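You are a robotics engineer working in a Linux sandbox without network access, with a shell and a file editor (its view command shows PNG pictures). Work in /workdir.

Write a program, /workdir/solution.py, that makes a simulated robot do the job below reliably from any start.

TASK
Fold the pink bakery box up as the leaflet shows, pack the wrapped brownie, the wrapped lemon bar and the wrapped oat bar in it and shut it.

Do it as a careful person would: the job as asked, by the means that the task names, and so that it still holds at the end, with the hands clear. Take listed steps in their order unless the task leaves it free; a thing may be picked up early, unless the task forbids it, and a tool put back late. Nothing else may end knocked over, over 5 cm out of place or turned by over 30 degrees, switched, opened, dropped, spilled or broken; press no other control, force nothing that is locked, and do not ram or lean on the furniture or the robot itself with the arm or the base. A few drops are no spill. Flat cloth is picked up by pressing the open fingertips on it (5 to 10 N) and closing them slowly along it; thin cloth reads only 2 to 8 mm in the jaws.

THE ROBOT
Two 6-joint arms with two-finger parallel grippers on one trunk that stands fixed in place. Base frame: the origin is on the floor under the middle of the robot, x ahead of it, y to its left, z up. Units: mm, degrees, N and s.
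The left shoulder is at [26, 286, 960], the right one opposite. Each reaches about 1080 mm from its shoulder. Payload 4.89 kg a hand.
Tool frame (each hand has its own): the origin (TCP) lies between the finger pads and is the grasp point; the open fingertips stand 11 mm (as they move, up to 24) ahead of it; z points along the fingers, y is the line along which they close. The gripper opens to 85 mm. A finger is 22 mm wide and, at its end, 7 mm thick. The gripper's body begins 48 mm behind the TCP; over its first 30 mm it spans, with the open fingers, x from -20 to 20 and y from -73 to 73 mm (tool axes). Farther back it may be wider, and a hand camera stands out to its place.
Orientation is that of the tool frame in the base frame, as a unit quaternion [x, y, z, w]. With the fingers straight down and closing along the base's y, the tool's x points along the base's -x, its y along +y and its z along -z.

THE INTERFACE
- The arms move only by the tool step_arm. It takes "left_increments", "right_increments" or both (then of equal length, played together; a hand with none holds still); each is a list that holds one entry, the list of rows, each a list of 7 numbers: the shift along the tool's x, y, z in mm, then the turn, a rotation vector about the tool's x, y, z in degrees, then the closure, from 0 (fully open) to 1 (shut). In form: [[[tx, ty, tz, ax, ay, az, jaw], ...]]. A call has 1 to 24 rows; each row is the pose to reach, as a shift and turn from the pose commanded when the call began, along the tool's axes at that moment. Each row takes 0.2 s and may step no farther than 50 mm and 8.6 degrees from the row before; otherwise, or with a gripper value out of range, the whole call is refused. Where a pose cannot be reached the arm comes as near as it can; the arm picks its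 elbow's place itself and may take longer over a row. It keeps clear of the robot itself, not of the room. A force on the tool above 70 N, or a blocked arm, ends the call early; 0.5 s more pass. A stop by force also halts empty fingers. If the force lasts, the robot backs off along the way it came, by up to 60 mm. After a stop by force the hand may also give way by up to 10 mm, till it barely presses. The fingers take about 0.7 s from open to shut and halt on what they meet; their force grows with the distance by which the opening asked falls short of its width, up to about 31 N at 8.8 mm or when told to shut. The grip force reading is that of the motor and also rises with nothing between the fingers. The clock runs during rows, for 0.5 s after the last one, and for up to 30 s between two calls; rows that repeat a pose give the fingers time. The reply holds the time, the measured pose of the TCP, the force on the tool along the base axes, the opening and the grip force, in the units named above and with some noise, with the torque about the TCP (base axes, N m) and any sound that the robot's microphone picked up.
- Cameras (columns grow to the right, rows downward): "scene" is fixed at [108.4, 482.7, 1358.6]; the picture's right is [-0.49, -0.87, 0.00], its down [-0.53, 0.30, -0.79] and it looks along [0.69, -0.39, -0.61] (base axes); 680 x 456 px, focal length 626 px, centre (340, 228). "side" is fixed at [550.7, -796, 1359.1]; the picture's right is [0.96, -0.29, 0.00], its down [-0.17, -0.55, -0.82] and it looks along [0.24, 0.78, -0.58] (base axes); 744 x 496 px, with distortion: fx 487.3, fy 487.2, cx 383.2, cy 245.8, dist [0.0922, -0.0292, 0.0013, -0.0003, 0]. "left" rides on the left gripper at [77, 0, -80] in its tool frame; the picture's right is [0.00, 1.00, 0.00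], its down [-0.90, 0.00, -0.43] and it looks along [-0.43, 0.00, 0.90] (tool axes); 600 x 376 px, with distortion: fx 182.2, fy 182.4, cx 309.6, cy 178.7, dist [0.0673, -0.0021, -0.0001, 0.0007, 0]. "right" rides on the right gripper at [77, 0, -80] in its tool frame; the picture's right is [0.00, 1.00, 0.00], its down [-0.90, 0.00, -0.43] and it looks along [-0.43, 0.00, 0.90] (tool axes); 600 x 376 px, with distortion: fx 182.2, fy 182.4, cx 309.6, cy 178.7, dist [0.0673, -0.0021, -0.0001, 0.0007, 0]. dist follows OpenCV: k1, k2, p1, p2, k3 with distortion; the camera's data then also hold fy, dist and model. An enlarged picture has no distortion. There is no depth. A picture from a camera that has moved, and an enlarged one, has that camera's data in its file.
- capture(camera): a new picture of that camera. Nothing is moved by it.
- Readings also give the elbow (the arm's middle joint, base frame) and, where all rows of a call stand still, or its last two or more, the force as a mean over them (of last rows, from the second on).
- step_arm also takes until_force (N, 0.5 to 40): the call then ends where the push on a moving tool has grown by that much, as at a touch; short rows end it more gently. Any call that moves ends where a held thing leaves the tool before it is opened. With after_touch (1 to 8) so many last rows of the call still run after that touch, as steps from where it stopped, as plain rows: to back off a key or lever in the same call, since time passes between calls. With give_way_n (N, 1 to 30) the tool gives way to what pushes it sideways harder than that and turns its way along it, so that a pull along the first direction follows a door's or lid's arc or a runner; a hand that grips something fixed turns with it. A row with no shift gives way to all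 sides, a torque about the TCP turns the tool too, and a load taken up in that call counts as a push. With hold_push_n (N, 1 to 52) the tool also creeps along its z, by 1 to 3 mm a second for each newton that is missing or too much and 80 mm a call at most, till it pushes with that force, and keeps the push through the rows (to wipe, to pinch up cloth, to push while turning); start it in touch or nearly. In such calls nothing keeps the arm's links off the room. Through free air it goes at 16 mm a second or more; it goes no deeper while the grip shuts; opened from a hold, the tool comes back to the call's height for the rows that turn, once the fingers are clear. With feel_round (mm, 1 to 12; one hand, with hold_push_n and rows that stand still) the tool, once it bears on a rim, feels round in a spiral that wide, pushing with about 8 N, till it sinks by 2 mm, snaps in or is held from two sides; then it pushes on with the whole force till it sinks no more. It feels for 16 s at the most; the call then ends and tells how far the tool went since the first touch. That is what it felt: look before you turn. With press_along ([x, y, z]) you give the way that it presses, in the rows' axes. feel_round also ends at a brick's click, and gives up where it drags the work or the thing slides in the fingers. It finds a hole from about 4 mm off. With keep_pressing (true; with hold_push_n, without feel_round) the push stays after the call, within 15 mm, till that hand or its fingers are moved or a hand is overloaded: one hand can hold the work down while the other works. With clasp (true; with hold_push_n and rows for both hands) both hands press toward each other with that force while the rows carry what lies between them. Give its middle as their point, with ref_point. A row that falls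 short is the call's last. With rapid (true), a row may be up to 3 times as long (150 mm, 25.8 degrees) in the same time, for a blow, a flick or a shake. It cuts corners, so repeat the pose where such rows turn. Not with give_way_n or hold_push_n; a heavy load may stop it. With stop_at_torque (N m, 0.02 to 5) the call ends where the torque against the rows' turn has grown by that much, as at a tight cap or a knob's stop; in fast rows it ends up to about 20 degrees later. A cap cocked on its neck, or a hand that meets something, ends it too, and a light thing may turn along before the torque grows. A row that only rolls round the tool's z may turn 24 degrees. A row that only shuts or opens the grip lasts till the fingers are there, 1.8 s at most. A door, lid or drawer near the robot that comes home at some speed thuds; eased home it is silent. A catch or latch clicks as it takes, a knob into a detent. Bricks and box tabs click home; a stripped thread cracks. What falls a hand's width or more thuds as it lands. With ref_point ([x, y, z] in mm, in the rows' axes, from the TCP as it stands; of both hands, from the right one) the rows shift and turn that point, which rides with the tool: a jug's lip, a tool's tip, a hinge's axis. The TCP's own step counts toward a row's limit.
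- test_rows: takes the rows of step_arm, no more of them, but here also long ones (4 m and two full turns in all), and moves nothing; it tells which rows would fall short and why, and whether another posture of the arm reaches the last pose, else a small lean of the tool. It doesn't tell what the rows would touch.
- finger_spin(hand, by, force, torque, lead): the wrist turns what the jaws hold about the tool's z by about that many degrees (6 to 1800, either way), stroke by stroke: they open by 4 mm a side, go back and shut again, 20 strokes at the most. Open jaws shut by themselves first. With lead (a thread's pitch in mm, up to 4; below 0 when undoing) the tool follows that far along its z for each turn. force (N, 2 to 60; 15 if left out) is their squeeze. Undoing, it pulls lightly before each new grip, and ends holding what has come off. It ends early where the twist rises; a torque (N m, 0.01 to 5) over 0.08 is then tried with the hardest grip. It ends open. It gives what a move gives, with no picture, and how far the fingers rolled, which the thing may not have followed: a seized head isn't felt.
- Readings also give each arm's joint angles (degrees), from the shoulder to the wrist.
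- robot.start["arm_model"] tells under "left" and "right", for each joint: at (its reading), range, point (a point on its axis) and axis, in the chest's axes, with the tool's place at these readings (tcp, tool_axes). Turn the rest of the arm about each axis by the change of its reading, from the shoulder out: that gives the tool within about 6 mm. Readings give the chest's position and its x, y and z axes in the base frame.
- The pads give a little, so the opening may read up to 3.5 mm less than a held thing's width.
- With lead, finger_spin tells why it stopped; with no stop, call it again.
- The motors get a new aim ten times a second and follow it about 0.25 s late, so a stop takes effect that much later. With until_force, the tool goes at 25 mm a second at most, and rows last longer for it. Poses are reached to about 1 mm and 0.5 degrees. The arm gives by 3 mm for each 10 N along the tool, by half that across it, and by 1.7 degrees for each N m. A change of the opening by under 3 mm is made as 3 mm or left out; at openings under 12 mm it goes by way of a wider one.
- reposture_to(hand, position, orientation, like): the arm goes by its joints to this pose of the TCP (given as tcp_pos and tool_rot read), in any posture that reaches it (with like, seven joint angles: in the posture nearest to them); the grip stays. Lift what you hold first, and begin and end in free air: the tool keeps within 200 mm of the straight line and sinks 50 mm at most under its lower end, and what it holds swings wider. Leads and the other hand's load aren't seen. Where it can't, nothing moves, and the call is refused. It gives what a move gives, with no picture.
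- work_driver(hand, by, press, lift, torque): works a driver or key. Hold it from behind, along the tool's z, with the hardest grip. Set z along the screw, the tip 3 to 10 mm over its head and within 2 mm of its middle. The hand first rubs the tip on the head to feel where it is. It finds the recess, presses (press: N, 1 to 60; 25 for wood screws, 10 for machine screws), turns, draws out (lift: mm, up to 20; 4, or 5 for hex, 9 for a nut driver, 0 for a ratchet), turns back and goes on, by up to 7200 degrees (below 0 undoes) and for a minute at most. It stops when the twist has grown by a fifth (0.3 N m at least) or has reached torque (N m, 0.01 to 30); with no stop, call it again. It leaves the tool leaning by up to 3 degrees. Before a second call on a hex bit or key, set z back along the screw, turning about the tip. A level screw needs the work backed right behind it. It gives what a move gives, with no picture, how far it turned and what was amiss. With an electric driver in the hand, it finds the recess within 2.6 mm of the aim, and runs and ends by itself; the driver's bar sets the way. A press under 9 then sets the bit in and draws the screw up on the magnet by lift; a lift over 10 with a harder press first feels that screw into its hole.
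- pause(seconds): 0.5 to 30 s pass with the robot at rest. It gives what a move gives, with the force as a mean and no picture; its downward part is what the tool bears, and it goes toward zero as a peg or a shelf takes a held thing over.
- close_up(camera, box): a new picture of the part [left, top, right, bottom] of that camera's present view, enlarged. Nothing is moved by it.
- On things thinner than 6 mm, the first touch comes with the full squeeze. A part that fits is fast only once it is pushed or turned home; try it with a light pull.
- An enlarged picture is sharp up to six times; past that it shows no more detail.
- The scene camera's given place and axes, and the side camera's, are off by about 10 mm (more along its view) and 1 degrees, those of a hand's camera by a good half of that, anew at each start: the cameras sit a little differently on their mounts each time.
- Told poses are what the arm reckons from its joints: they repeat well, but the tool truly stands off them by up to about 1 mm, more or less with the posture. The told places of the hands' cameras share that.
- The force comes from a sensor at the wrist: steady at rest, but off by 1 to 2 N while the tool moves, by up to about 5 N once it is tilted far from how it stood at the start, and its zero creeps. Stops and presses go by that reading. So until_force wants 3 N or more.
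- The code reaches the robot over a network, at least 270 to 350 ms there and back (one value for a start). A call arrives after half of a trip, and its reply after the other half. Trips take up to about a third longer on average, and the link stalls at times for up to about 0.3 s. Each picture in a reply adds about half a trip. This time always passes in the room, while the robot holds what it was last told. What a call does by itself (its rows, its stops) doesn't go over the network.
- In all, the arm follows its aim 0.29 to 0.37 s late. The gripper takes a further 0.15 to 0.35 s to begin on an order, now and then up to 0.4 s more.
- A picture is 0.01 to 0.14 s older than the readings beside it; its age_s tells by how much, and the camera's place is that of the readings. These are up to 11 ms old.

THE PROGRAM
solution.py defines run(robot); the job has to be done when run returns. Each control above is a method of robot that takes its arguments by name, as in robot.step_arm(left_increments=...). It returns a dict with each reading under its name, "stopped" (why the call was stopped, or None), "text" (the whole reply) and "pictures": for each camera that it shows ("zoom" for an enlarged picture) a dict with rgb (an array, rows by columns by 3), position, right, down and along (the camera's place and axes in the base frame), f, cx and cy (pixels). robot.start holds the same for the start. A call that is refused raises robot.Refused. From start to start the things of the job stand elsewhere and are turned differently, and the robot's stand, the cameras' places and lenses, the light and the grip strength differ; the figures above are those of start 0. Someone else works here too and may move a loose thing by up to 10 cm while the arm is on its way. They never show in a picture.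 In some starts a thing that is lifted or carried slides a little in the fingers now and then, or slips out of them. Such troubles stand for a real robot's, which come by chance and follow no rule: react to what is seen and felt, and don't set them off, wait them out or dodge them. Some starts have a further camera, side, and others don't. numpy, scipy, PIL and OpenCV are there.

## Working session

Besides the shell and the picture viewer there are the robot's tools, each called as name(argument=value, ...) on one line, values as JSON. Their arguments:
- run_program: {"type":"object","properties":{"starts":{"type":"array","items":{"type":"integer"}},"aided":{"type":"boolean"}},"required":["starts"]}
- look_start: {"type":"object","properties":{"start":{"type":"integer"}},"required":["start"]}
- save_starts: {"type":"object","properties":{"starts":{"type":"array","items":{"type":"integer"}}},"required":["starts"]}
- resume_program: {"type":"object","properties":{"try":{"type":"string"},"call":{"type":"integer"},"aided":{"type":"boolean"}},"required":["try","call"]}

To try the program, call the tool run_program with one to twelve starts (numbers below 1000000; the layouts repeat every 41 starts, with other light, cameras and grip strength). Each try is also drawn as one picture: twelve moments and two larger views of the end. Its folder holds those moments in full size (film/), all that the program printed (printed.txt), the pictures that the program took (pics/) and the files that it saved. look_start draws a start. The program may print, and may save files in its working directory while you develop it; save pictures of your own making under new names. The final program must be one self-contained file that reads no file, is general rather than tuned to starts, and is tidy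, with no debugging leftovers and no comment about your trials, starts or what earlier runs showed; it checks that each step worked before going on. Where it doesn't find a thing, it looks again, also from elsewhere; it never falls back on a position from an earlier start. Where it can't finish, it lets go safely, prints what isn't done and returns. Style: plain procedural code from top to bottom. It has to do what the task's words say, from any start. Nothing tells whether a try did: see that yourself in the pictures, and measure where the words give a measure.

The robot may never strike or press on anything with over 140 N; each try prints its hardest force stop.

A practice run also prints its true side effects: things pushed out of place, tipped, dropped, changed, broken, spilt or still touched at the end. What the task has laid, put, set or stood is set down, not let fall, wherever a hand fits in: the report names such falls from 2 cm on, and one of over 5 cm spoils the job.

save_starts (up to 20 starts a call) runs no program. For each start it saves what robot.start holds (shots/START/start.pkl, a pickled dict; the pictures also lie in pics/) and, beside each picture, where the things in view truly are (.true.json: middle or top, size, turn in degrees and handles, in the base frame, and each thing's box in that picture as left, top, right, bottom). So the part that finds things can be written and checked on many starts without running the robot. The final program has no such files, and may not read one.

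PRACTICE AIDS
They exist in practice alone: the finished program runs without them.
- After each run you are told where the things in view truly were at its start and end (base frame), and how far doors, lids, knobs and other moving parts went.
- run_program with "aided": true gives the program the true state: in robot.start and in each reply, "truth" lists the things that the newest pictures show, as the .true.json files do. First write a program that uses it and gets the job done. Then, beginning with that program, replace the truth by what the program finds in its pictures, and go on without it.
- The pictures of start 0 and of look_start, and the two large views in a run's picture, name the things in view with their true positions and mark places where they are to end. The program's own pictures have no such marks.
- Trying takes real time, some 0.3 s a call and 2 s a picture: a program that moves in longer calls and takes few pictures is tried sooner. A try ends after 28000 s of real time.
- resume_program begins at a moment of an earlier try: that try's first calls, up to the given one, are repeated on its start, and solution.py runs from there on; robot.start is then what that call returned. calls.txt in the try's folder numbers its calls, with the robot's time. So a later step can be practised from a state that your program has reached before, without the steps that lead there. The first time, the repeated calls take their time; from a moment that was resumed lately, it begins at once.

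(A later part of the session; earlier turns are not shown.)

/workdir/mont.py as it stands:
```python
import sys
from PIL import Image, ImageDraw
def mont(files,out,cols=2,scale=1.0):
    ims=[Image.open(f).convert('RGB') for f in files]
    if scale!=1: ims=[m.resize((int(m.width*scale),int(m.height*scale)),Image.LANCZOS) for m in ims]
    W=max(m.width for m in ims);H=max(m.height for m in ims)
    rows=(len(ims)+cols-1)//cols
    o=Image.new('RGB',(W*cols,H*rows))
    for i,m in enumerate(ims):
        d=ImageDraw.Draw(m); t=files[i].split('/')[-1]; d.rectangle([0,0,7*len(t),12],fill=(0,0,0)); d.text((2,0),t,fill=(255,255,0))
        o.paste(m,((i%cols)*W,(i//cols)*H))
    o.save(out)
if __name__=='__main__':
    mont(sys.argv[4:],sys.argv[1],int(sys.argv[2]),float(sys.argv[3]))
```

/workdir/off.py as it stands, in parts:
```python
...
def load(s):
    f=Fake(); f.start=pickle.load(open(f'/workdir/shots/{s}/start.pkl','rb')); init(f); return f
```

```bash
cd /workdir; cat dev/st.py; cat dev/kin.py; cat dev/r.py
```

```text
U,W=X,Y
def own(h): return -W if h==S['F'] else W
def azimuth(R): return np.degrees(np.arctan2(-R[1,0],-R[0,0]))
def travel(h,q,z=130):
    p,R,j=S[h]
    up=V(p[0],p[1],max(p[2],740+z)); over=V(q[0][0],q[0][1],max(q[0][2],740+z))
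    way=[(up,R,j),(over,q[1],q[2]),q]
    if abs(azimuth(R)-azimuth(q[1]))>100:
        way.insert(1,((up+over)/2,rot(Z,(azimuth(R)+azimuth(q[1]))/2)@frame(-Z,-X),q[2]))
    go({h:way},quiet=True)
def hold(h,u,v,z0=3,tilt=30,gap=45,n=35):
    z=lean(own(h),tilt)
    travel(h,pose(V(u,v,z0+17),z,own(h),gap))
    go({h:[pose(V(u,v,z0+5),z,own(h),gap)]},mm=6,quiet=True)
    go({h:[(None,None,None)]*6},hold_push_n=n,keep_pressing=True,press_along=list(S[h][1].T@-Z))
def park(h):
    travel(h,pose(own(h)*330+V(-60,0,200),-Z,own(h),45),150)
def drag(c,vdir):
    F,K=S['F'],S['K']
    spots={F:V(0,-30,0),K:V(0,210,0)}
    at=lambda h,z: pose(spots[h]+Z*z,-Z,own(h),70)
    for h in spots: rise(h,130)
    go({h:[at(h,130),at(h,6)] for h in spots},quiet=True)
    go({h:[(None,None,None)]*5 for h in spots},hold_push_n=12)
    zs={h:S[h][0][2] for h in spots}
    set_box(c,vdir)
    end={h:at(h,0) for h in spots}
    for h in spots: end[h][0][2]=zs[h]
    go({h:[end[h],end[h]] for h in spots},mm=8,deg=2.5,hold_push_n=12)
    go({h:[(S[h][0]+Z*40,None,None)] for h in spots},mm=20,quiet=True)
def arc(hinge,out,r,a):
    a=np.radians(a)
    return hinge+(out*np.cos(a)+Z*np.sin(a))*r+(out*np.sin(a)-Z*np.cos(a))*1.5
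def pry(h,hinge,out,length,cam,load=6,end=50,steps=None):
    z=lean(out,6); gap=45
    at=lambda p: pose(p,z,cam,gap,-out)
    edge=hinge+out*length-Z*1.5
    travel(h,at(edge+out*7+Z*8),90)
    go({h:[at(edge+out*7-Z*2.5)]},mm=1.5,until_force=3.5)
    dz=local(tip(h))[2]-gap/2*np.sin(np.radians(6))
    print('floor',dz)
    go({h:[at(edge+out*7+Z*(dz+0.3))]},quiet=True)
    go({h:[at(edge-out*6+Z*(dz+0.3))]},mm=1.2,until_force=4)
    off=(local(tip(h))-edge)@out+gap/2
    print('edge',off)
    shift=out*off+Z*(dz+0.3)
    go({h:[at(edge+shift-out*load)]*3},mm=2)
    for lo,hi in steps or [(0,end)]:
        go({h:[at(arc(hinge+shift,out,length-load,a)) for a in np.arange(lo+2.5,hi+1,2.5)]})
    go({h:[at(arc(hinge+shift,out,length+10,end))]},mm=5)
def push_over(h,hinge,out,length,cam,start,end,under=10,rest=3,gap=45,late_gap=25,fine=2):
    z=lean(out,6)
    at=lambda p,g=gap: pose(p,z,cam,g,-out)
    def tip_at(a):
        p=arc(hinge,out,length,a)+z*under if a<84 else arc(hinge,out,length-under,a)
        p[2]=max(p[2],2.5); return p
    on=lambda a: at(tip_at(a),np.interp(a,[60,110],[gap,late_gap]))
    first=tip_at(start)+out*10
    go({h:[at(first+out*6+Z*45),at(first+out*6),at(first)]},mm=20,quiet=True)
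    go({h:[on(a) for a in np.arange(start,end-9,5)]+[on(a) for a in np.arange(end-10,end+0.1,fine)]},mm=12)
    wait(rest,[h])
    back=min(85,end-45)
    go({h:[on(a) for a in np.arange(end,back,-12)]+[at(tip_at(back)+out*22,late_gap),at(tip_at(back)+out*22+Z*55,late_gap)]},mm=20)
def ear(h,su,sv,end=155,r=45,depth=33,gap=7,rest=4):
    hinge=V(su*91.4,sv*83.2,depth)
    def at(a,g,du=0,dz=0):
        d=sv*W*np.cos(np.radians(a))-su*U*np.sin(np.radians(a))
        return pose(hinge+d*r+V(su*du,0,dz),-Z,su*d,g)
    travel(h,at(0,45,9),110)
    go({h:[at(0,gap,9)]*4+[at(0,gap)]+[at(a,gap) for a in np.linspace(0,end,21)]},mm=7)
    wait(rest,[h])
    go({h:[at(a,gap) for a in np.linspace(end,90,10)]+[at(90,24)]*3+[at(90,24,0,70)]},mm=20)
def front_wall(h):
    hinge=V(0,-86.6,1.5); out=-W; cam=-U
    pry(h,V(0,-142,1.5),out,54,cam,load=4,end=50,steps=[(0,20),(20,35),(35,42.5),(42.5,50)])
    snap('pry','side',world(0,-80,20),400)
    z=lean(out,6); at=lambda p: pose(p,z,cam,45,W)
    tip_at=lambda a: arc(hinge,out,105,a)+z*14
    first=tip_at(10)+out*16; first[2]=4
    go({h:[at(first+Z*70),at(first)]},mm=20,quiet=True)
    go({h:[at(np.maximum(tip_at(a),V(-999,-999,4))) for a in np.arange(10,61,5)]})
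    go({h:[at(np.maximum(tip_at(a),V(-999,-999,4))) for a in np.arange(60,96,5)]+[at(V(0,-62,86))]},mm=8)
    go({h:[at(V(0,-95,92)),at(V(0,-130,85)),at(V(0,-165,70)),at(V(0,-175,110))]},mm=20)
def roll_over(h):
    cam=-U
    at=lambda v,z,tilt,g: pose(V(0,v,z),lean(-W,tilt),cam,g,-W)
    travel(h,at(-180,46,32,30),120)
    go({h:[at(-147,46,32,30),at(-135,55,32,30),at(-120,63,32,30),at(-102,68,30,30),at(-88,69,28,30)]},mm=5)
    snap('a','side',world(0,-80,40),250)
    go({h:[at(-81,68,22,30),at(-75,63,16,30)]},mm=2.5,deg=2.5)
    go({h:[at(-72,56,10,28),at(-70,50,5,26)]},mm=2.5,deg=2.5)
    snap('b','side',world(0,-80,40),250)
    go({h:[at(-70,42,0,22)]},mm=2.5,deg=2.5)
    go({h:[at(-71,32,0,19)]},mm=2.5)
    go({h:[at(-72,22,0,17)]},mm=2.5)
    go({h:[at(-73,12,0,16)]},mm=2.5)
    go({h:[pose(V(0,-83.3,12),-Z,cam,0)]*6})
    snap('sq','side',world(0,-80,40),250)
    go({h:[pose(V(0,-83.3,14),-Z,cam,30)]*4+[pose(V(0,-83.3,110),-Z,cam,30)]},mm=25)

def flap_and_lift(F,K):
    hinge=V(0,302.7,1.5); z=lean(W,6)
    pry(K,hinge,W,44.3,-U)
    at=lambda p,g: pose(p,z,-U,g,-W)
    def tip_at(a):
        p=arc(hinge,W,44.3,a)+z*10 if a<84 else arc(hinge,W,34.3,a); p[2]=max(p[2],2.5); return p
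    first=tip_at(19)+W*10
    go({K:[at(first+W*6+Z*45,45),at(first+W*6,45)]},mm=20,quiet=True)
    go({K:[at(tip_at(a),np.interp(a,[60,90],[45,25])) for a in np.arange(19,110,5)]},mm=12)
    def held(a,f,g,up=0):
        d=rot(U,a+f)@W
        return pose(V(0,86.6,1.5)+rot(U,a)@V(0,216.1,0)+d*(22+up),-d,-U,g)
    go({K:[held(0,90,10)]*2+[held(0,90,0)]*4},mm=5)
    hold(F,0,0)
    go({K:[held(a,90-a/2,0) for a in np.arange(3,61,3)]})
    wait(3,[K])
    go({K:[held(a,60,0) for a in np.arange(60,27,-4)]+[held(28,60,60)]*5+[held(28,60,60,50)]},mm=20)
def shut(F,K):
    back=V(0,86.6,1.5); top=V(0,86.6,54.5)
    hold(F,0,-75,58,tilt=45,n=20)
    at=lambda p,t,g: pose(p,lean(W,t),-U,g,W)
    out=lambda a: arc(V(0,0,0),W,0,a)/1.5
    first=lambda a: at(arc(back,W,np.interp(a,[45,90],[193,135]),a)+out(a)*5,45,0)
    def second(l):
        p=arc(top,W,80,90+l)+out(90+l)*np.interp(l,[0,45],[4,-0.5])
        t=min(45,np.degrees(np.arccos(min(1,(88.3+np.interp(l,[45,62],[8,0])-p[1])/85))))
        return at(p,t,85)
    travel(K,at(V(0,330,50),45,0),200)
    go({K:[first(a) for a in np.arange(12,91,6)]+[second(0)]*3+[second(l) for l in np.arange(5,56,5)]},mm=15)
    snap('l55','side',world(0,0,80),400)
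    go({F:[(S[F][0]+V(0,-30*S['m'],20),None,None)]},mm=10,quiet=True)
    z=lean(-W,12); face=V(0,np.cos(np.radians(12)),np.sin(np.radians(12)))
    hinge=top+rot(U,90+66)@V(0,163.1,0)
    guide=lambda f: pose(arc(hinge,W,44.3,156+f)+z*14-face*11,z,-W,0)
    g0=guide(45); go({F:[(g0[0]-S['B']@W*25,g0[1],g0[2])]},quiet=True)
    go({K:[second(l) for l in np.arange(57,66.1,3)]})
    go({F:[g0]+[guide(f) for f in np.arange(50,76,5)]},mm=8)
    snap('f75','side',world(0,0,80),330)
    go({F:[guide(f) for f in np.arange(80,103,4)]})
    snap('f100','side',world(0,0,80),330)
    go({K:[second(l) for l in np.arange(68,82.1,1.5)]})
    snap('l82','side',world(0,0,80),330)
    go({F:[(S[F][0]+V(0,-25*S['m'],30),None,None)]},mm=10,quiet=True)
    go({K:[second(l) for l in np.arange(83,97.1,1.5)]})
    travel(F,pose(V(0,-50,70),lean(-W,20),-W,0),110)
    go({F:[(None,None,None)]*10},hold_push_n=15,press_along=list(S[F][1].T@-Z))
    snap('press','side',world(0,0,80),330)
    rise(K,200); rise(F,200)
JOINTS=(0,1,3,4,5,6)
def fk(h,q):
    m=S['model'][h]; R=np.eye(3); t=np.zeros(3); pts=[]; axs=[]
    for k,i in enumerate(JOINTS):
        p=np.array(m['point'][i]); a=unit(m['axis'][i])
        pts.append(R@p+t+S['chest']); axs.append(R@a)
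        Ri=rot(a,q[k]-m['at'][i])
        t=t+R@(p-Ri@p); R=R@Ri
    return R@np.array(m['tcp'])+t+S['chest'],R@np.array(m['tool_axes']).T,np.array(pts),np.array(axs)
def ik(h,p,R,q):
    q=np.array(q,float)
    for _ in range(60):
        pc,Rc,pts,axs=fk(h,q)
        e=np.r_[p-pc,200*Rot.from_matrix(R@Rc.T).as_rotvec()]
        if np.linalg.norm(e)<0.05: break
        J=np.vstack([np.cross(axs,pc-pts).T,200*axs.T])
        dq=np.degrees(np.linalg.solve(J.T@J+25*np.eye(6),J.T@e))
        q+=dq*min(1,15/np.abs(dq).max())
    return q,np.linalg.norm(e)
def joints(h): return [S['last'][h+'_joint angles'][i] for i in JOINTS]
def run(robot):
    init(robot); S['m']=1; S['F'],S['K']=F,K='right','left'; set_box(V(724.5,-105,0),rot(Z,0.3)@Y)
    park(K); hold(F,0,185)
    flap_and_lift(F,K)
    snap('lift','side',world(0,100,80),500); print(angles()); truth_box()
    shut(F,K)
    snap('end','side',world(0,0,60),330); print(angles()); wait(20); snap('end','side',world(0,0,60),330); print(angles()); truth_box()
```

View /workdir/pics/m.png

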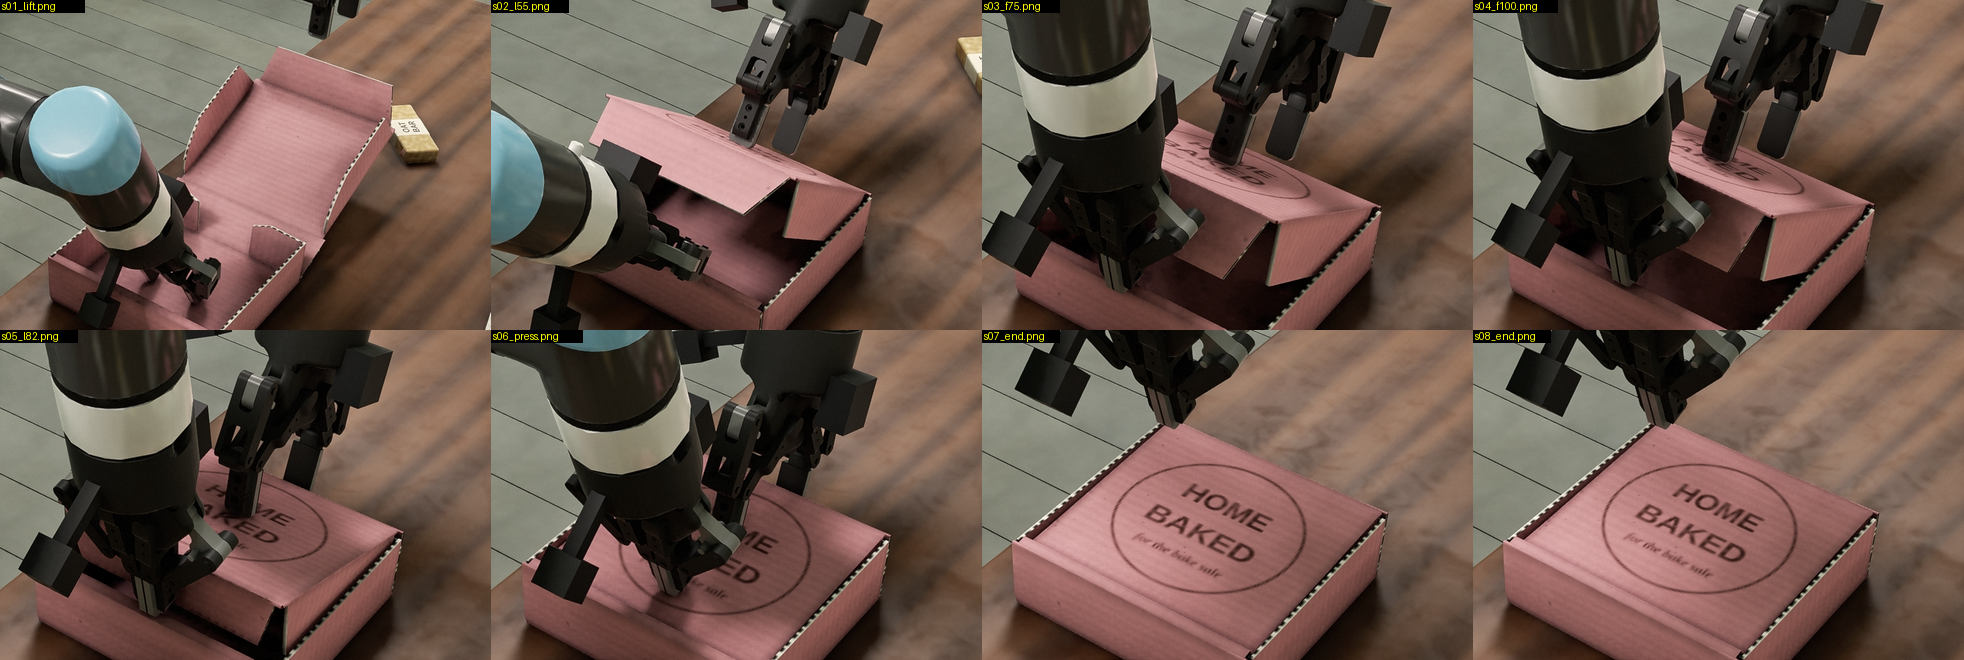

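```bash
cd /workdir; for r in 013 014 015 016 017 020 021; do echo "=== $r"; sed -n '/^def run/,$p' runs/${r}_start14/solution.py; done; sed -n '/^def roll_over/,/^def /p' runs/016_start14/solution.py
```

```text
=== 013
def run(robot):
    init(robot); truth_box(); F,K=S['F'],S['K']
    drag(V(700,-100,740),Y)
    snap('drag','side',world(0,0,0),600); truth_box()
    hold(K,15,30)
    pry(F,V(-91.4,-10,1.5),-U,53.3,-W,steps=[(0,10),(10,20),(20,35),(35,50)])
    snap('near','side',world(-60,0,20),300); truth_box()
    rise(F,100)
    pry(F,V(91.4,-10,1.5),U,53.3,-W,steps=[(0,10),(10,20),(20,35),(35,50)])
    snap('far','side',world(60,0,20),300); truth_box()
=== 014
def run(robot):
    init(robot); S['m']=1; S['F'],S['K']=F,K='right','left'; truth_box()
    print(S['model']['right']['range'])
    push_over(F,V(91.4,-30,1.5),U,53.3,-W,19,138,rest=3)
    snap('far','side',world(0,0,20),400); truth_box()
    rise(F,100)
    go({F:[pose(V(-160,-30,100),lean(-U,6),-W,45,U)]},quiet=True)
    push_over(F,V(-91.4,-30,1.5),-U,53.3,-W,19,138,rest=20)
    snap('near','side',world(0,0,20),400); truth_box()
    ear(F,-1,-1)
    snap('ear1','side',world(0,-50,20),300); truth_box()
    ear(F,1,-1,gap=0)
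    snap('ear2','side',world(0,-50,20),300); truth_box()
=== 015
def run(robot):
    init(robot); S['m']=1; S['F'],S['K']=F,K='right','left'; truth_box()
    rise(F,120)
    hold(K,-20,30)
    push_over(F,V(91.4,-30,1.5),U,53.3,-W,19,142,rest=10)
    hold(K,20,30)
    travel(F,pose(V(-160,-30,100),lean(-U,6),-W,45,U))
    push_over(F,V(-91.4,-30,1.5),-U,53.3,-W,19,142,rest=10)
    snap('sides','side',world(0,0,20),400); truth_box()
    hold(F,0,-115); 
    ear(K,-1,1); ear(K,1,1)
    hold(K,0,125)
    ear(F,-1,-1); ear(F,1,-1)
    snap('ears','side',world(0,0,20),400); truth_box()
    park(F); hold(K,0,20)
    front_wall(F)
    roll_over(F)
    snap('end','side',world(0,-50,20),300); truth_box()
=== 016
def run(robot):
    init(robot); S['m']=1; S['F'],S['K']=F,K='right','left'; truth_box()
    front_wall(F)
    roll_over(F)
    snap('end','side',world(0,-50,20),300); truth_box()
=== 017
def run(robot):
    init(robot); S['m']=1; S['F'],S['K']=F,K='right','left'; truth_box()
    front_wall(F)
    roll_over(F)
    snap('end','side',world(0,-50,20),300); truth_box()
=== 020
def run(robot):
    init(robot); S['m']=1; S['F'],S['K']=F,K='right','left'; set_box(V(720,-103.5,0),rot(Z,2)@Y)
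    at=lambda u,z,tilt,g: pose(V(u,-83.3,z),lean(-U,tilt),-U,g)
    go({F:[at(0,19,0,15)]*4+[at(-35,18,25,15)]},mm=5,deg=4)
    top=lambda z: pose(V(48,-82,z),lean(W,10),W,0)
    travel(K,top(75),110)
    snap('a','side',world(0,-80,60),300)
    go({K:[top(50)]},mm=2,until_force=5)
    for n in (12,24):
        go({K:[(None,None,None)]*8},hold_push_n=n,keep_pressing=True,press_along=list(S[K][1].T@-Z))
    go({F:[at(-35,18,25,0)]*6})
    snap('b','side',world(0,-80,40),250)
    go({F:[at(-35,18,25,30)]*5})
    rise(K,120)
    snap('end','side',world(0,-50,20),300); print(angles()); truth_box()
=== 021
def run(robot):
    init(robot); S['m']=1; S['F'],S['K']=F,K='right','left'; set_box(V(723,-105,0),rot(Z,0.8)@Y)
    park(K)
    for su in (-1,1):
        hold(F,-su*20,190)
        pry(K,V(su*87.1,250,1.5),su*U,44.4,W)
        push_over(K,V(su*87.1,255,1.5),su*U,44.4,W,19,168,rest=8)
    snap('wings','side',world(0,200,20),400); truth_box()
    park(K); hold(F,0,175)
    pry(K,V(0,302.7,1.5),W,44.3,-U)
    push_over(K,V(0,302.7,1.5),W,44.3,-U,19,182,rest=10,late_gap=20)
    snap('flap','side',world(0,200,20),400); truth_box()
    hold(F,0,0)
    lift_lid(K)
    snap('lift','side',world(0,200,20),400); truth_box()
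    travel(K,pose(V(0,320,130),lean(W,6),-U,70,-W))
    push_over(K,V(0,86.6,1.5),W,216,-U,14,96,under=16,rest=8,gap=70,late_gap=70)
    snap('up','side',world(0,100,80),500); truth_box()
def roll_over(h):
    hinge=V(0,-86.6,1.5); out=-W; cam=-U
    at=lambda p,g: pose(p,-Z,cam,g,-W)
    raise_=[arc(hinge,out,109.4,a)-Z*14-W*9 for a in np.arange(35,91,5)]
    travel(h,at(raise_[0]-W*8,56),130)
    go({h:[at(p,56) for p in raise_]})
    def tip_at(f,r=38):
        f=np.radians(f)
        return V(0,-86.6+6.7*np.sin(f/2)+r*np.sin(f)-1.5*np.cos(f)-6*max(0,np.cos(f)),54.5+6.7*np.cos(f/2)+r*np.cos(f)+1.5*np.sin(f))
    def q(f):
        p=tip_at(f); return at(p,p[1]+89+np.interp(f,[90,125],[12,0]) if f>90 else 56)
    for lo,hi in ((0,50),(50,90),(90,130),(130,160),(160,180)):
        go({h:[q(f) for f in np.arange(lo+5,hi+1,5)]})
        if hi in (90,130): snap(f'roll{hi}','side',world(0,-80,40),250)
    go({h:[pose(V(0,-83.3,14),-Z,cam,0)]*6})
    go({h:[pose(V(0,-83.3,14),-Z,cam,30)]*4+[pose(V(0,-83.3,110),-Z,cam,30)]},mm=25)
def run(robot):
```

```bash
cd /workdir; cat rect.py; cat outl.py; cat geo.py | head -60; ls shots/0 shots/0/pics; cat shots/0/pics/*scene.true.json | head -150
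```

```text
import numpy as np, cv2, pickle, json, glob
from PIL import Image, ImageDraw
def project(p,P):
    d=P-np.asarray(p['position'])
    z=d@np.asarray(p['along']); x=d@np.asarray(p['right'])/z; y=d@np.asarray(p['down'])/z
    if p.get('dist') is not None:
        k1,k2,p1,p2,k3=p['dist']; r2=x*x+y*y
        r2=np.minimum(r2,6)
        g=1+k1*r2+k2*r2*r2+k3*r2**3
        x,y=x*g+2*p1*x*y+p2*(r2+2*x*x),y*g+p1*(r2+2*y*y)+2*p2*x*y
    u=p['f']*x+p['cx']; v=p.get('fy',p['f'])*y+p['cy']
    u=np.where(z>1,u,-1e4)
    return np.stack([u,v],-1)
def top(p,x0=450,x1=1300,y0=-800,y1=800,z=741,res=2.0):
    xs=np.arange(x1,x0,-res); ys=np.arange(y1,y0,-res)
    X,Y=np.meshgrid(xs,ys,indexing='ij')
    uv=project(p,np.stack([X,Y,np.full_like(X,z)],-1)).astype(np.float32)-0.5
    return cv2.remap(p['rgb'],uv[...,0],uv[...,1],cv2.INTER_LINEAR)
def loadpic(f):
    p=json.load(open(f[:-4]+'.json')); p['rgb']=np.array(Image.open(f).convert('RGB'))
    for k in ['position','right','down','along']: p[k]=np.array(p[k],float)
    return p
if __name__=='__main__':
    for part in range(2):
        ims=[]
        for s in range(part*20,part*20+20):
            st=pickle.load(open(f'shots/{s}/start.pkl','rb'))
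            m=Image.fromarray(top(st['pictures']['scene'],res=3.2)); d=ImageDraw.Draw(m); d.text((2,2),str(s),fill=(255,255,0))
            for x in range(500,1300,100): d.line([0,(1300-x)/3.2,8,(1300-x)/3.2],fill=(0,255,0))
            d.line([250,0,250,266],fill=(0,255,0))
            ims.append(np.array(m))
        o=np.vstack([np.hstack(ims[i*4:i*4+4]) for i in range(5)])
        Image.fromarray(o).save(f'pics/tops{part}.png')
from rect import *
c=np.array([693,-51,743.]); a=np.radians(16.85)
U=np.array([np.cos(a),np.sin(a),0]); Vv=np.array([-np.sin(a),np.cos(a),0])
res=0.3
us=np.arange(-170,170,res); vs=np.arange(-220,370,res)
A,Bv=np.meshgrid(us,vs,indexing='ij')
P=c+A[...,None]*U+Bv[...,None]*Vv
out=np.zeros(A.shape+(3,),np.uint8)
for f in ('008','009'):
    p=loadpic(f'runs/003_start6/pics/{f}_zoom.png'); print(p['f'],p['cy'])
import glob
fs=[f for f in sorted(glob.glob('runs/003_start6/pics/*zoom.png'))]
for f in fs:
    p=loadpic(f)
    if abs(p['f']-1809.8)<1:
        uv=project(p,P).astype(np.float32)-0.5
        m=cv2.remap(p['rgb'],uv[...,0],uv[...,1],cv2.INTER_CUBIC)
        ok=m.sum(-1)>0; out[ok]=m[ok]
Image.fromarray(out).save('pics/flat.png')
import json,pickle,glob
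import numpy as np
from collections import defaultdict
acc=defaultdict(lambda: defaultdict(list))
for s in range(40):
    th={}
    for f in glob.glob(f'shots/{s}/pics/*.true.json'):
        for t in json.load(open(f))['things']: th[t['name']]=t
    b=th['pink bakery box']; l=th['pink bakery box lid']
    c=np.array(b['centre']); d=np.array(l['centre'])-c
    a=np.arctan2(d[1],d[0])-np.pi/2
    R=np.array([[np.cos(a),-np.sin(a),0],[np.sin(a),np.cos(a),0],[0,0,1]])
    for n,t in th.items():
        if not n.startswith('pink'): continue
        for k in ['centre','pivot','top']:
            if k in t: acc[n][k].append(R.T@(np.array(t[k])-c))
        if 'handles' in t: acc[n]['handle'].append(R.T@(np.array(t['handles'][0])-c))
        if 'axis' in t: acc[n]['axis'].append(R.T@np.array(t['axis']))
        if 'shut_open' in t: acc[n]['so'].append(t['shut_open'])
for n,d in acc.items():
    print(n,{k:(np.round(np.mean(v,0),1).tolist()) for k,v in d.items()},len(list(d.values())[0]))
shots/0:
pics
start.pkl

shots/0/pics:
000_left.json
000_left.png
000_left.true.json
000_right.json
000_right.png
000_right.true.json
000_scene.json
000_scene.png
000_scene.true.json
000_side.json
000_side.png
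000_side.true.json
{"time_s": 0.0, "things": [{"name": "pink bakery box", "centre": [765.0, -92.0, 741.0], "size": [183.0, 173.0, 3.0], "yaw": 25.0, "tilt": 0, "foot_top_z": [740.0, 743.0], "box": [375, 173, 521, 261]}, {"name": "wrapped brownie", "centre": [887.0, -337.0, 749.0], "size": [100.0, 40.0, 18.0], "yaw": 168.0, "tilt": 0, "foot_top_z": [740.0, 758.0], "box": [491, 125, 535, 159]}, {"name": "pink bakery box inside", "top": [764.0, -90.0, 743.0], "size": [156.0, 136.0], "yaw": 25.0}, {"name": "wrapped lemon bar", "centre": [777.0, -425.0, 749.0], "size": [100.0, 40.0, 18.0], "yaw": 30.0, "tilt": 0, "foot_top_z": [740.0, 758.0], "box": [557, 141, 617, 171]}, {"name": "wrapped oat bar", "centre": [876.0, 420.0, 749.0], "size": [100.0, 40.0, 18.0], "yaw": -9.0, "tilt": 0, "foot_top_z": [740.0, 758.0], "box": [108, 243, 143, 298]}, {"name": "pink bakery box lid", "centre": [670.0, 108.0, 741.0], "moves": "turns", "axis": [0.9, 0.43, 0.0], "pivot": [705.0, 34.0, 741.0], "now": 0.0, "shut_open": [90.0, 0.0], "box": [294, 236, 457, 349]}, {"name": "pink bakery box lid flap", "centre": [626.0, 202.0, 741.0], "handles": [[620.0, 215.0, 741.0]], "moves": "turns", "axis": [0.9, 0.43, 0.0], "pivot": [636.0, 182.0, 741.0], "now": 0.0, "shut_open": [90.0, 0.0], "box": [284, 295, 395, 364]}, {"name": "pink bakery box right lid wing", "centre": [766.0, 157.0, 741.0], "handles": [[776.0, 175.0, 741.0]], "moves": "turns", "axis": [0.43, -0.9, 0.0], "pivot": [749.0, 145.0, 741.0], "now": 0.0, "shut_open": [90.0, 0.0], "box": [282, 236, 356, 291]}, {"name": "pink bakery box left lid wing", "centre": [571.0, 65.0, 741.0], "handles": [[551.0, 70.0, 741.0]], "moves": "turns", "axis": [-0.43, 0.9, 0.0], "pivot": [592.0, 71.0, 741.0], "now": 0.0, "shut_open": [90.0, 0.0], "box": [402,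 281, 467, 352]}, {"name": "pink bakery box back wall", "centre": [716.0, 11.0, 741.0], "moves": "turns", "axis": [0.9, 0.43, 0.0], "pivot": [728.0, -14.0, 741.0], "now": -0.0, "shut_open": [90.0, 0.0], "box": [356, 219, 476, 281]}, {"name": "pink bakery box right back ear", "centre": [823.0, 60.0, 741.0], "handles": [[810.0, 79.0, 741.0]], "moves": "turns", "axis": [0.9, 0.43, 0.0], "pivot": [837.0, 34.0, 741.0], "now": 0.0, "shut_open": [90.0, 0.0], "box": [335, 208, 374, 236]}, {"name": "pink bakery box left back ear", "centre": [610.0, -40.0, 741.0], "handles": [[610.0, -15.0, 741.0]], "moves": "turns", "axis": [0.9, 0.43, 0.0], "pivot": [622.0, -67.0, 741.0], "now": 0.0, "shut_open": [90.0, 0.0], "box": [460, 261, 507, 294]}, {"name": "pink bakery box right side", "centre": [871.0, -42.0, 741.0], "moves": "turns", "axis": [0.43, -0.9, 0.0], "pivot": [847.0, -53.0, 741.0], "now": 0.0, "shut_open": [90.0, 0.0], "box": [350, 165, 425, 218]}, {"name": "pink bakery box left side", "centre": [658.0, -142.0, 741.0], "moves": "turns", "axis": [-0.43, 0.9, 0.0], "pivot": [682.0, -131.0, 741.0], "now": 0.0, "shut_open": [90.0, 0.0], "box": [477, 208, 550, 275]}, {"name": "pink bakery box left front ear", "centre": [706.0, -244.0, 741.0], "handles": [[725.0, -260.0, 741.0]], "moves": "turns", "axis": [-0.9, -0.43, 0.0], "pivot": [693.0, -218.0, 741.0], "now": -0.0, "shut_open": [90.0, 0.0], "box": [522, 192, 558, 218]}, {"name": "pink bakery box front wall", "centre": [813.0, -194.0, 741.0], "moves": "turns", "axis": [-0.9, -0.43, 0.0], "pivot": [801.0, -170.0, 741.0], "now": -0.0, "shut_open": [90.0, 0.0], "box": [427, 160, 534, 207]}]}
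```

```bash
cd /workdir; cat > lay.py <<'E'
import json,glob,pickle,numpy as np
def layout(s):
    th={}
    for f in glob.glob(f'shots/{s}/pics/*.true.json'):
        for t in json.load(open(f))['things']: th[t['name']]=t
    b=th['pink bakery box']; l=th['pink bakery box lid']
    c=np.array(b['centre']); d=np.array(l['centre'])-c
    return th,c,np.degrees(np.arctan2(d[1],d[0]))
if __name__=='__main__':
  for s in range(40):
    th,c,a=layout(s); st=pickle.load(open(f'shots/{s}/start.pkl','rb'))
    o=' '.join(f"{n.split()[1][:3]}=({t['centre'][0]:.0f},{t['centre'][1]:.0f},{t['yaw']:.0f})" for n,t in sorted(th.items()) if n.startswith('wrapped'))
    oth=' '.join(f"{n}=({t['centre'][0]:.0f},{t['centre'][1]:.0f})" for n,t in sorted(th.items()) if not n.startswith(('wrapped','pink')) and 'centre' in t)
    print(s,f"box=({c[0]:.0f},{c[1]:.0f}) lid={a:.0f}",o,oth,'side' if 'side' in st['pictures'] else '', 'ch',np.round(st['chest position']).tolist())
E
python3 lay.py
```

```text
0 box=(765,-92) lid=115 bro=(887,-337,168) lem=(777,-425,30) oat=(876,420,-9)  side ch [-0.0, -0.0, 960.0]
1 box=(752,-117) lid=119 bro=(734,-433,-66) lem=(887,-386,-19) oat=(680,301,-21)  side ch [-0.0, -0.0, 960.0]
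2 box=(754,-43) lid=114 bro=(700,-426,-53) lem=(757,-323,170) oat=(719,385,54)  side ch [0.0, 0.0, 960.0]
3 box=(743,-79) lid=102 bro=(747,-396,-3) lem=(904,-330,-84) oat=(813,405,-46)  side ch [-0.0, 0.0, 960.0]
4 box=(789,-56) lid=81 bro=(665,-305,13) lem=(805,-415,-99) oat=(856,369,-151)  side ch [0.0, -0.0, 960.0]
5 box=(776,-44) lid=107 bro=(830,-517,20) lem=(631,-361,-68) oat=(714,414,140)  side ch [-0.0, -0.0, 960.0]
6 box=(693,-51) lid=107 bro=(650,-351,96) lem=(859,-368,-178) oat=(823,374,159)  side ch [-0.0, -0.0, 960.0]
7 box=(785,-33) lid=-104 bro=(757,-455,149) lem=(1036,-387,-22) oat=(858,234,22)  side ch [-0.0, -0.0, 960.0]
8 box=(749,-199) lid=81 bro=(904,-455,-164) lem=(643,-468,144) oat=(768,283,-114)  side ch [0.0, -0.0, 960.0]
9 box=(840,-107) lid=-105 bro=(641,-441,75) lem=(884,-519,-136) oat=(697,299,121)  side ch [0.0, 0.0, 960.0]
10 box=(773,-70) lid=115 bro=(739,-384,-125) lem=(944,-370,-60) oat=(737,347,26)  side ch [0.0, -0.0, 960.0]
11 box=(838,-84) lid=128 bro=(934,-440,149) lem=(610,-397,120) oat=(939,160,17)  side ch [0.0, -0.0, 960.0]
12 box=(778,-126) lid=107 bro=(710,-490,-121) lem=(963,-353,-37) oat=(694,325,-61)  side ch [0.0, 0.0, 960.0]
13 box=(699,151) lid=-75 bro=(757,-249,22) lem=(814,-401,-65) oat=(605,435,-115)  side ch [-0.0, -0.0, 960.0]
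14 box=(758,-124) lid=94 bro=(796,-482,-5) lem=(932,-378,97) oat=(790,288,134)  side ch [0.0, -0.0, 960.0]
15 box=(755,-74) lid=106 bro=(596,-274,97) lem=(862,-399,-5) oat=(658,455,-129)  side ch [-0.0, 0.0, 960.0]
16 box=(782,-12) lid=61 bro=(706,-427,-84) lem=(842,-437,-72) oat=(673,353,29)  side ch [0.0, 0.0, 960.0]
17 box=(789,-154) lid=69 bro=(739,-523,-2) lem=(939,-396,-82) oat=(774,294,85)  side ch [0.0, -0.0, 960.0]
18 box=(777,-113) lid=119 bro=(678,-402,-92) lem=(822,-379,-136) oat=(711,349,-128)  side ch [-0.0, -0.0, 960.0]
19 box=(721,-169) lid=109 bro=(936,-368,-130) lem=(756,-475,139) oat=(630,335,96)  side ch [-0.0, 0.0, 960.0]
20 box=(751,19) lid=-104 bro=(625,-408,-177) lem=(744,-475,79) oat=(667,417,146)  side ch [-0.0, -0.0, 960.0]
21 box=(730,-130) lid=121 bro=(641,-402,135) lem=(946,-366,-29) oat=(668,384,-138)  side ch [0.0, -0.0, 960.0]
22 box=(699,-182) lid=119 bro=(605,-554,-60) lem=(776,-450,-28) oat=(820,253,-107)  side ch [0.0, -0.0, 960.0]
23 box=(733,96) lid=-102 bro=(623,-316,38) lem=(816,-327,162) oat=(736,380,11)  side ch [0.0, -0.0, 960.0]
24 box=(774,-93) lid=100 bro=(736,-413,174) lem=(913,-370,-176) oat=(994,361,56)  side ch [0.0, -0.0, 960.0]
25 box=(762,64) lid=-86 bro=(720,-383,-151) lem=(860,-390,106) oat=(918,296,-100)  side ch [-0.0, 0.0, 960.0]
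26 box=(811,-173) lid=92 bro=(962,-421,-61) lem=(807,-493,-152) oat=(806,301,175)  side ch [0.0, -0.0, 960.0]
27 box=(774,-91) lid=85 bro=(707,-362,-150) lem=(907,-420,102) oat=(652,375,153)  side ch [-0.0, -0.0, 960.0]
28 box=(744,-142) lid=122 bro=(602,-349,178) lem=(823,-428,-105) oat=(763,311,72)  side ch [-0.0, 0.0, 960.0]
29 box=(780,-229) lid=96 bro=(645,-497,71) lem=(992,-483,166) oat=(822,232,74)  side ch [0.0, 0.0, 960.0]
30 box=(806,-30) lid=123 bro=(727,-286,179) lem=(950,-308,-9) oat=(794,332,117)  side ch [0.0, -0.0, 960.0]
31 box=(714,223) lid=-46 bro=(762,-187,15) lem=(866,-200,79) oat=(672,522,140)  side ch [0.0, 0.0, 960.0]
32 box=(757,-50) lid=-84 bro=(728,-479,52) lem=(945,-496,41) oat=(995,212,-73)  side ch [0.0, -0.0, 960.0]
33 box=(750,-138) lid=108 bro=(653,-414,100) lem=(885,-456,-52) oat=(841,312,-83)  side ch [0.0, 0.0, 960.0]
34 box=(815,-41) lid=104 bro=(625,-385,-75) lem=(813,-309,9) oat=(826,381,-177)  side ch [-0.0, -0.0, 960.0]
35 box=(796,-126) lid=142 bro=(672,-328,165) lem=(824,-406,100) oat=(883,229,130)  side ch [0.0, 0.0, 960.0]
36 box=(802,-159) lid=87 bro=(714,-438,87) lem=(965,-415,106) oat=(881,334,95)  side ch [0.0, 0.0, 960.0]
37 box=(709,116) lid=-122 bro=(825,-340,-18) lem=(689,-460,49) oat=(713,408,-156)  side ch [-0.0, -0.0, 960.0]
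38 box=(806,-151) lid=87 bro=(911,-421,149) lem=(775,-482,163) oat=(904,288,111)  side ch [-0.0, -0.0, 960.0]
39 box=(688,-14) lid=84 bro=(663,-330,109) lem=(811,-389,17) oat=(835,448,-147)  side ch [-0.0, 0.0, 960.0]
```

View /workdir/pics/tops0.png

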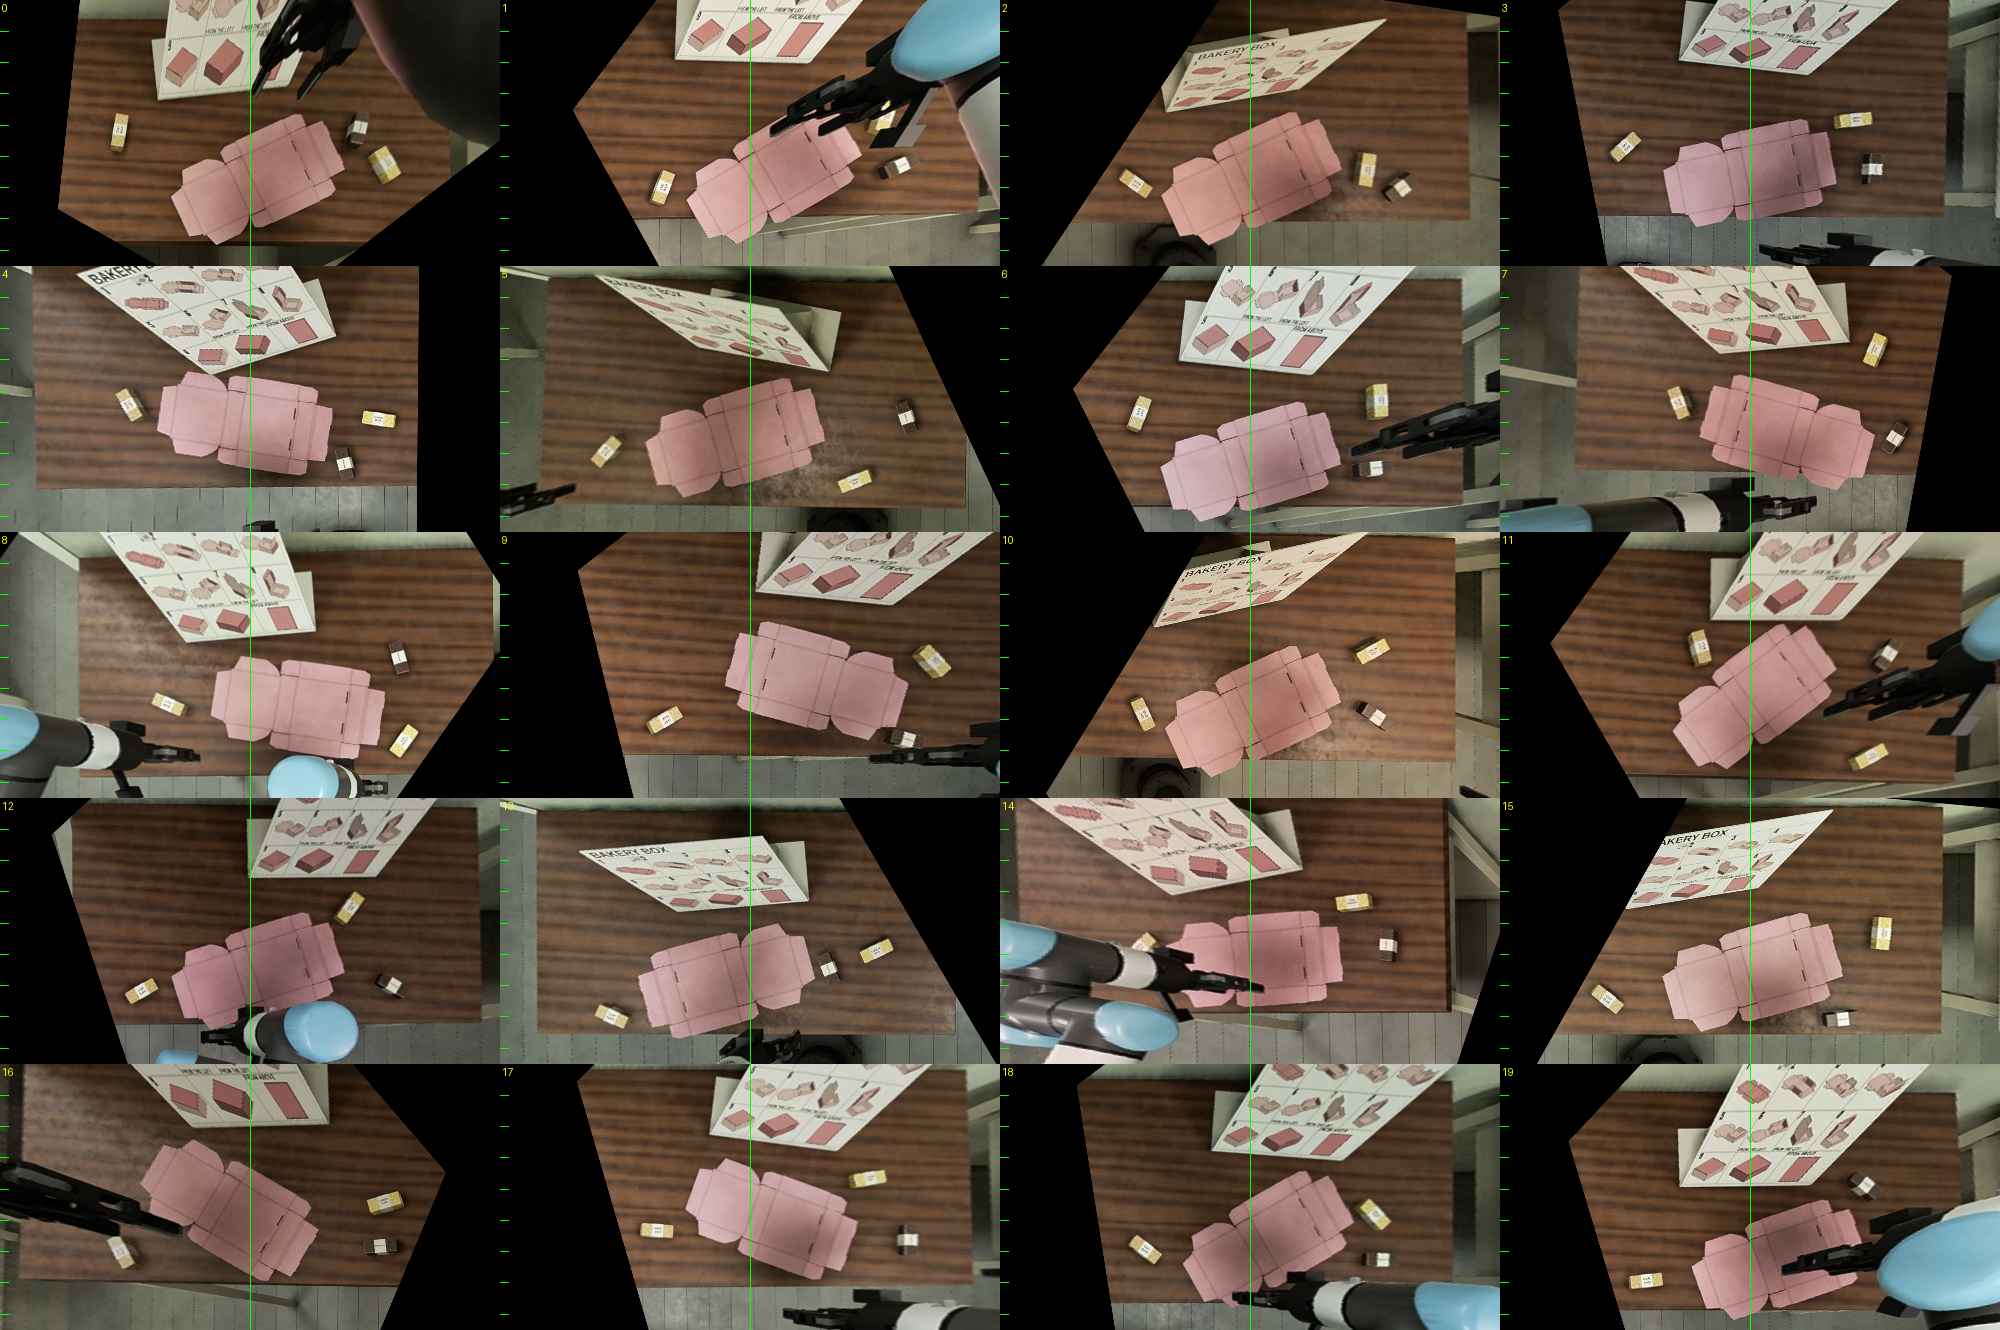

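```bash
cd /workdir; python3 mont.py pics/m.png 3 1.0 shots/0/pics/000_left.png shots/0/pics/000_right.png shots/14/pics/000_left.png shots/12/pics/000_left.png shots/21/pics/000_right.png shots/35/pics/000_right.png; cat shots/0/pics/000_left.json; python3 - <<'E'
import pickle,numpy as np
for s in range(0,40,3):
    st=pickle.load(open(f'/workdir/shots/{s}/start.pkl','rb'))
    print(s,st['left_tcp_pos'],st['right_tcp_pos'],st['left_tool_rot'],st['left_finger_gap'],[ (k,p['rgb'].shape,round(p['f'])) for k,p in st['pictures'].items()])
print(st['pictures']['left'].keys())
E
```

```text
{"position": [595.9, 126.0, 1066.1], "right": [0.0, 1.0, 0.0001], "down": [0.9031, -0.0001, 0.4295], "along": [0.4295, 0.0001, -0.9031], "f": 182.2, "cx": 309.6, "cy": 178.7, "fy": 182.4, "dist": [0.0673, -0.0021, -0.0001, 0.0007, 0], "model": "radial", "age_s": 0.055}0 [673.0, 125.8, 985.8] [483.3, -347.2, 1042.7] [0.0, 1.0, 0.0, 0.0] 85.1 [('scene', (456, 680, 3), 626), ('right', (376, 600, 3), 182), ('left', (376, 600, 3), 182), ('side', (496, 744, 3), 487)]
3 [540.7, 145.5, 984.7] [681.4, -419.5, 1005.2] [-0.003, 1.0, -0.001, -0.002] 85.3 [('scene', (456, 680, 3), 425), ('right', (376, 600, 3), 182), ('left', (376, 600, 3), 182), ('side', (496, 744, 3), 424)]
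6 [549.4, 112.7, 1058.3] [504.2, -336.5, 996.2] [-0.001, 1.0, 0.0, 0.0] 85.2 [('scene', (456, 680, 3), 559), ('right', (376, 600, 3), 182), ('left', (376, 600, 3), 182), ('side', (496, 744, 3), 668)]
9 [557.0, 57.0, 1059.6] [514.0, -402.5, 1074.3] [0.0, 1.0, 0.0, -0.001] 85.2 [('scene', (456, 680, 3), 614), ('right', (376, 600, 3), 182), ('left', (376, 600, 3), 182), ('side', (496, 744, 3), 638)]
12 [534.9, 168.4, 1039.0] [651.3, -470.3, 1081.8] [0.002, 1.0, 0.0, 0.002] 85.2 [('scene', (456, 680, 3), 394), ('right', (376, 600, 3), 182), ('left', (376, 600, 3), 182), ('side', (496, 744, 3), 406)]
15 [527.6, 190.8, 1036.1] [547.0, -294.0, 1039.3] [-0.001, 1.0, 0.0, 0.0] 85.2 [('scene', (456, 680, 3), 467), ('right', (376, 600, 3), 182), ('left', (376, 600, 3), 182), ('side', (496, 744, 3), 668)]
18 [585.8, 194.7, 998.3] [564.0, -306.2, 1044.4] [0.001, 1.0, 0.001, 0.0] 85.3 [('scene', (456, 680, 3), 417), ('right', (376, 600, 3), 182), ('left', (376, 600, 3), 182), ('side', (496, 744, 3), 467)]
21 [550.5, 105.7, 998.4] [607.2, -365.5, 1033.6] [0.0, 1.0, 0.0, 0.0] 85.1 [('scene', (456, 680, 3), 626), ('right', (376, 600, 3), 182), ('left', (376, 600, 3), 182), ('side', (496, 744, 3), 490)]
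24 [552.4, 95.9, 991.7] [511.7, -333.2, 1000.5] [0.0, 1.0, 0.0, 0.0] 85.1 [('scene', (456, 680, 3), 424), ('right', (376, 600, 3), 182), ('left', (376, 600, 3), 182), ('side', (496, 744, 3), 558)]
27 [532.6, 174.8, 1046.2] [617.2, -310.6, 993.6] [0.0, 1.0, 0.0, 0.0] 85.2 [('scene', (456, 680, 3), 626), ('right', (376, 600, 3), 182), ('left', (376, 600, 3), 182), ('side', (496, 744, 3), 668)]
30 [638.7, 222.8, 999.5] [572.0, -289.7, 980.6] [0.0, 1.0, 0.0, 0.0] 85.2 [('scene', (456, 680, 3), 626), ('right', (376, 600, 3), 182), ('left', (376, 600, 3), 182), ('side', (496, 744, 3), 668)]
33 [598.2, 84.5, 1061.9] [579.5, -481.4, 982.7] [0.0, 1.0, 0.0, 0.0] 85.1 [('scene', (456, 680, 3), 414), ('right', (376, 600, 3), 182), ('left', (376, 600, 3), 182), ('side', (496, 744, 3), 668)]
36 [550.0, 108.6, 1062.3] [594.7, -435.5, 1034.8] [0.0, 1.0, 0.0, 0.0] 85.2 [('scene', (456, 680, 3), 538), ('right', (376, 600, 3), 182), ('left', (376, 600, 3), 182), ('side', (496, 744, 3), 668)]
39 [544.4, 134.4, 1044.2] [669.9, -349.1, 1058.6] [-0.001, 1.0, -0.001, 0.001] 85.1 [('scene', (456, 680, 3), 538), ('right', (376, 600, 3), 182), ('left', (376, 600, 3), 182), ('side', (496, 744, 3), 668)]
dict_keys(['position', 'right', 'down', 'along', 'f', 'cx', 'cy', 'fy', 'dist', 'model', 'age_s', 'rgb'])
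```

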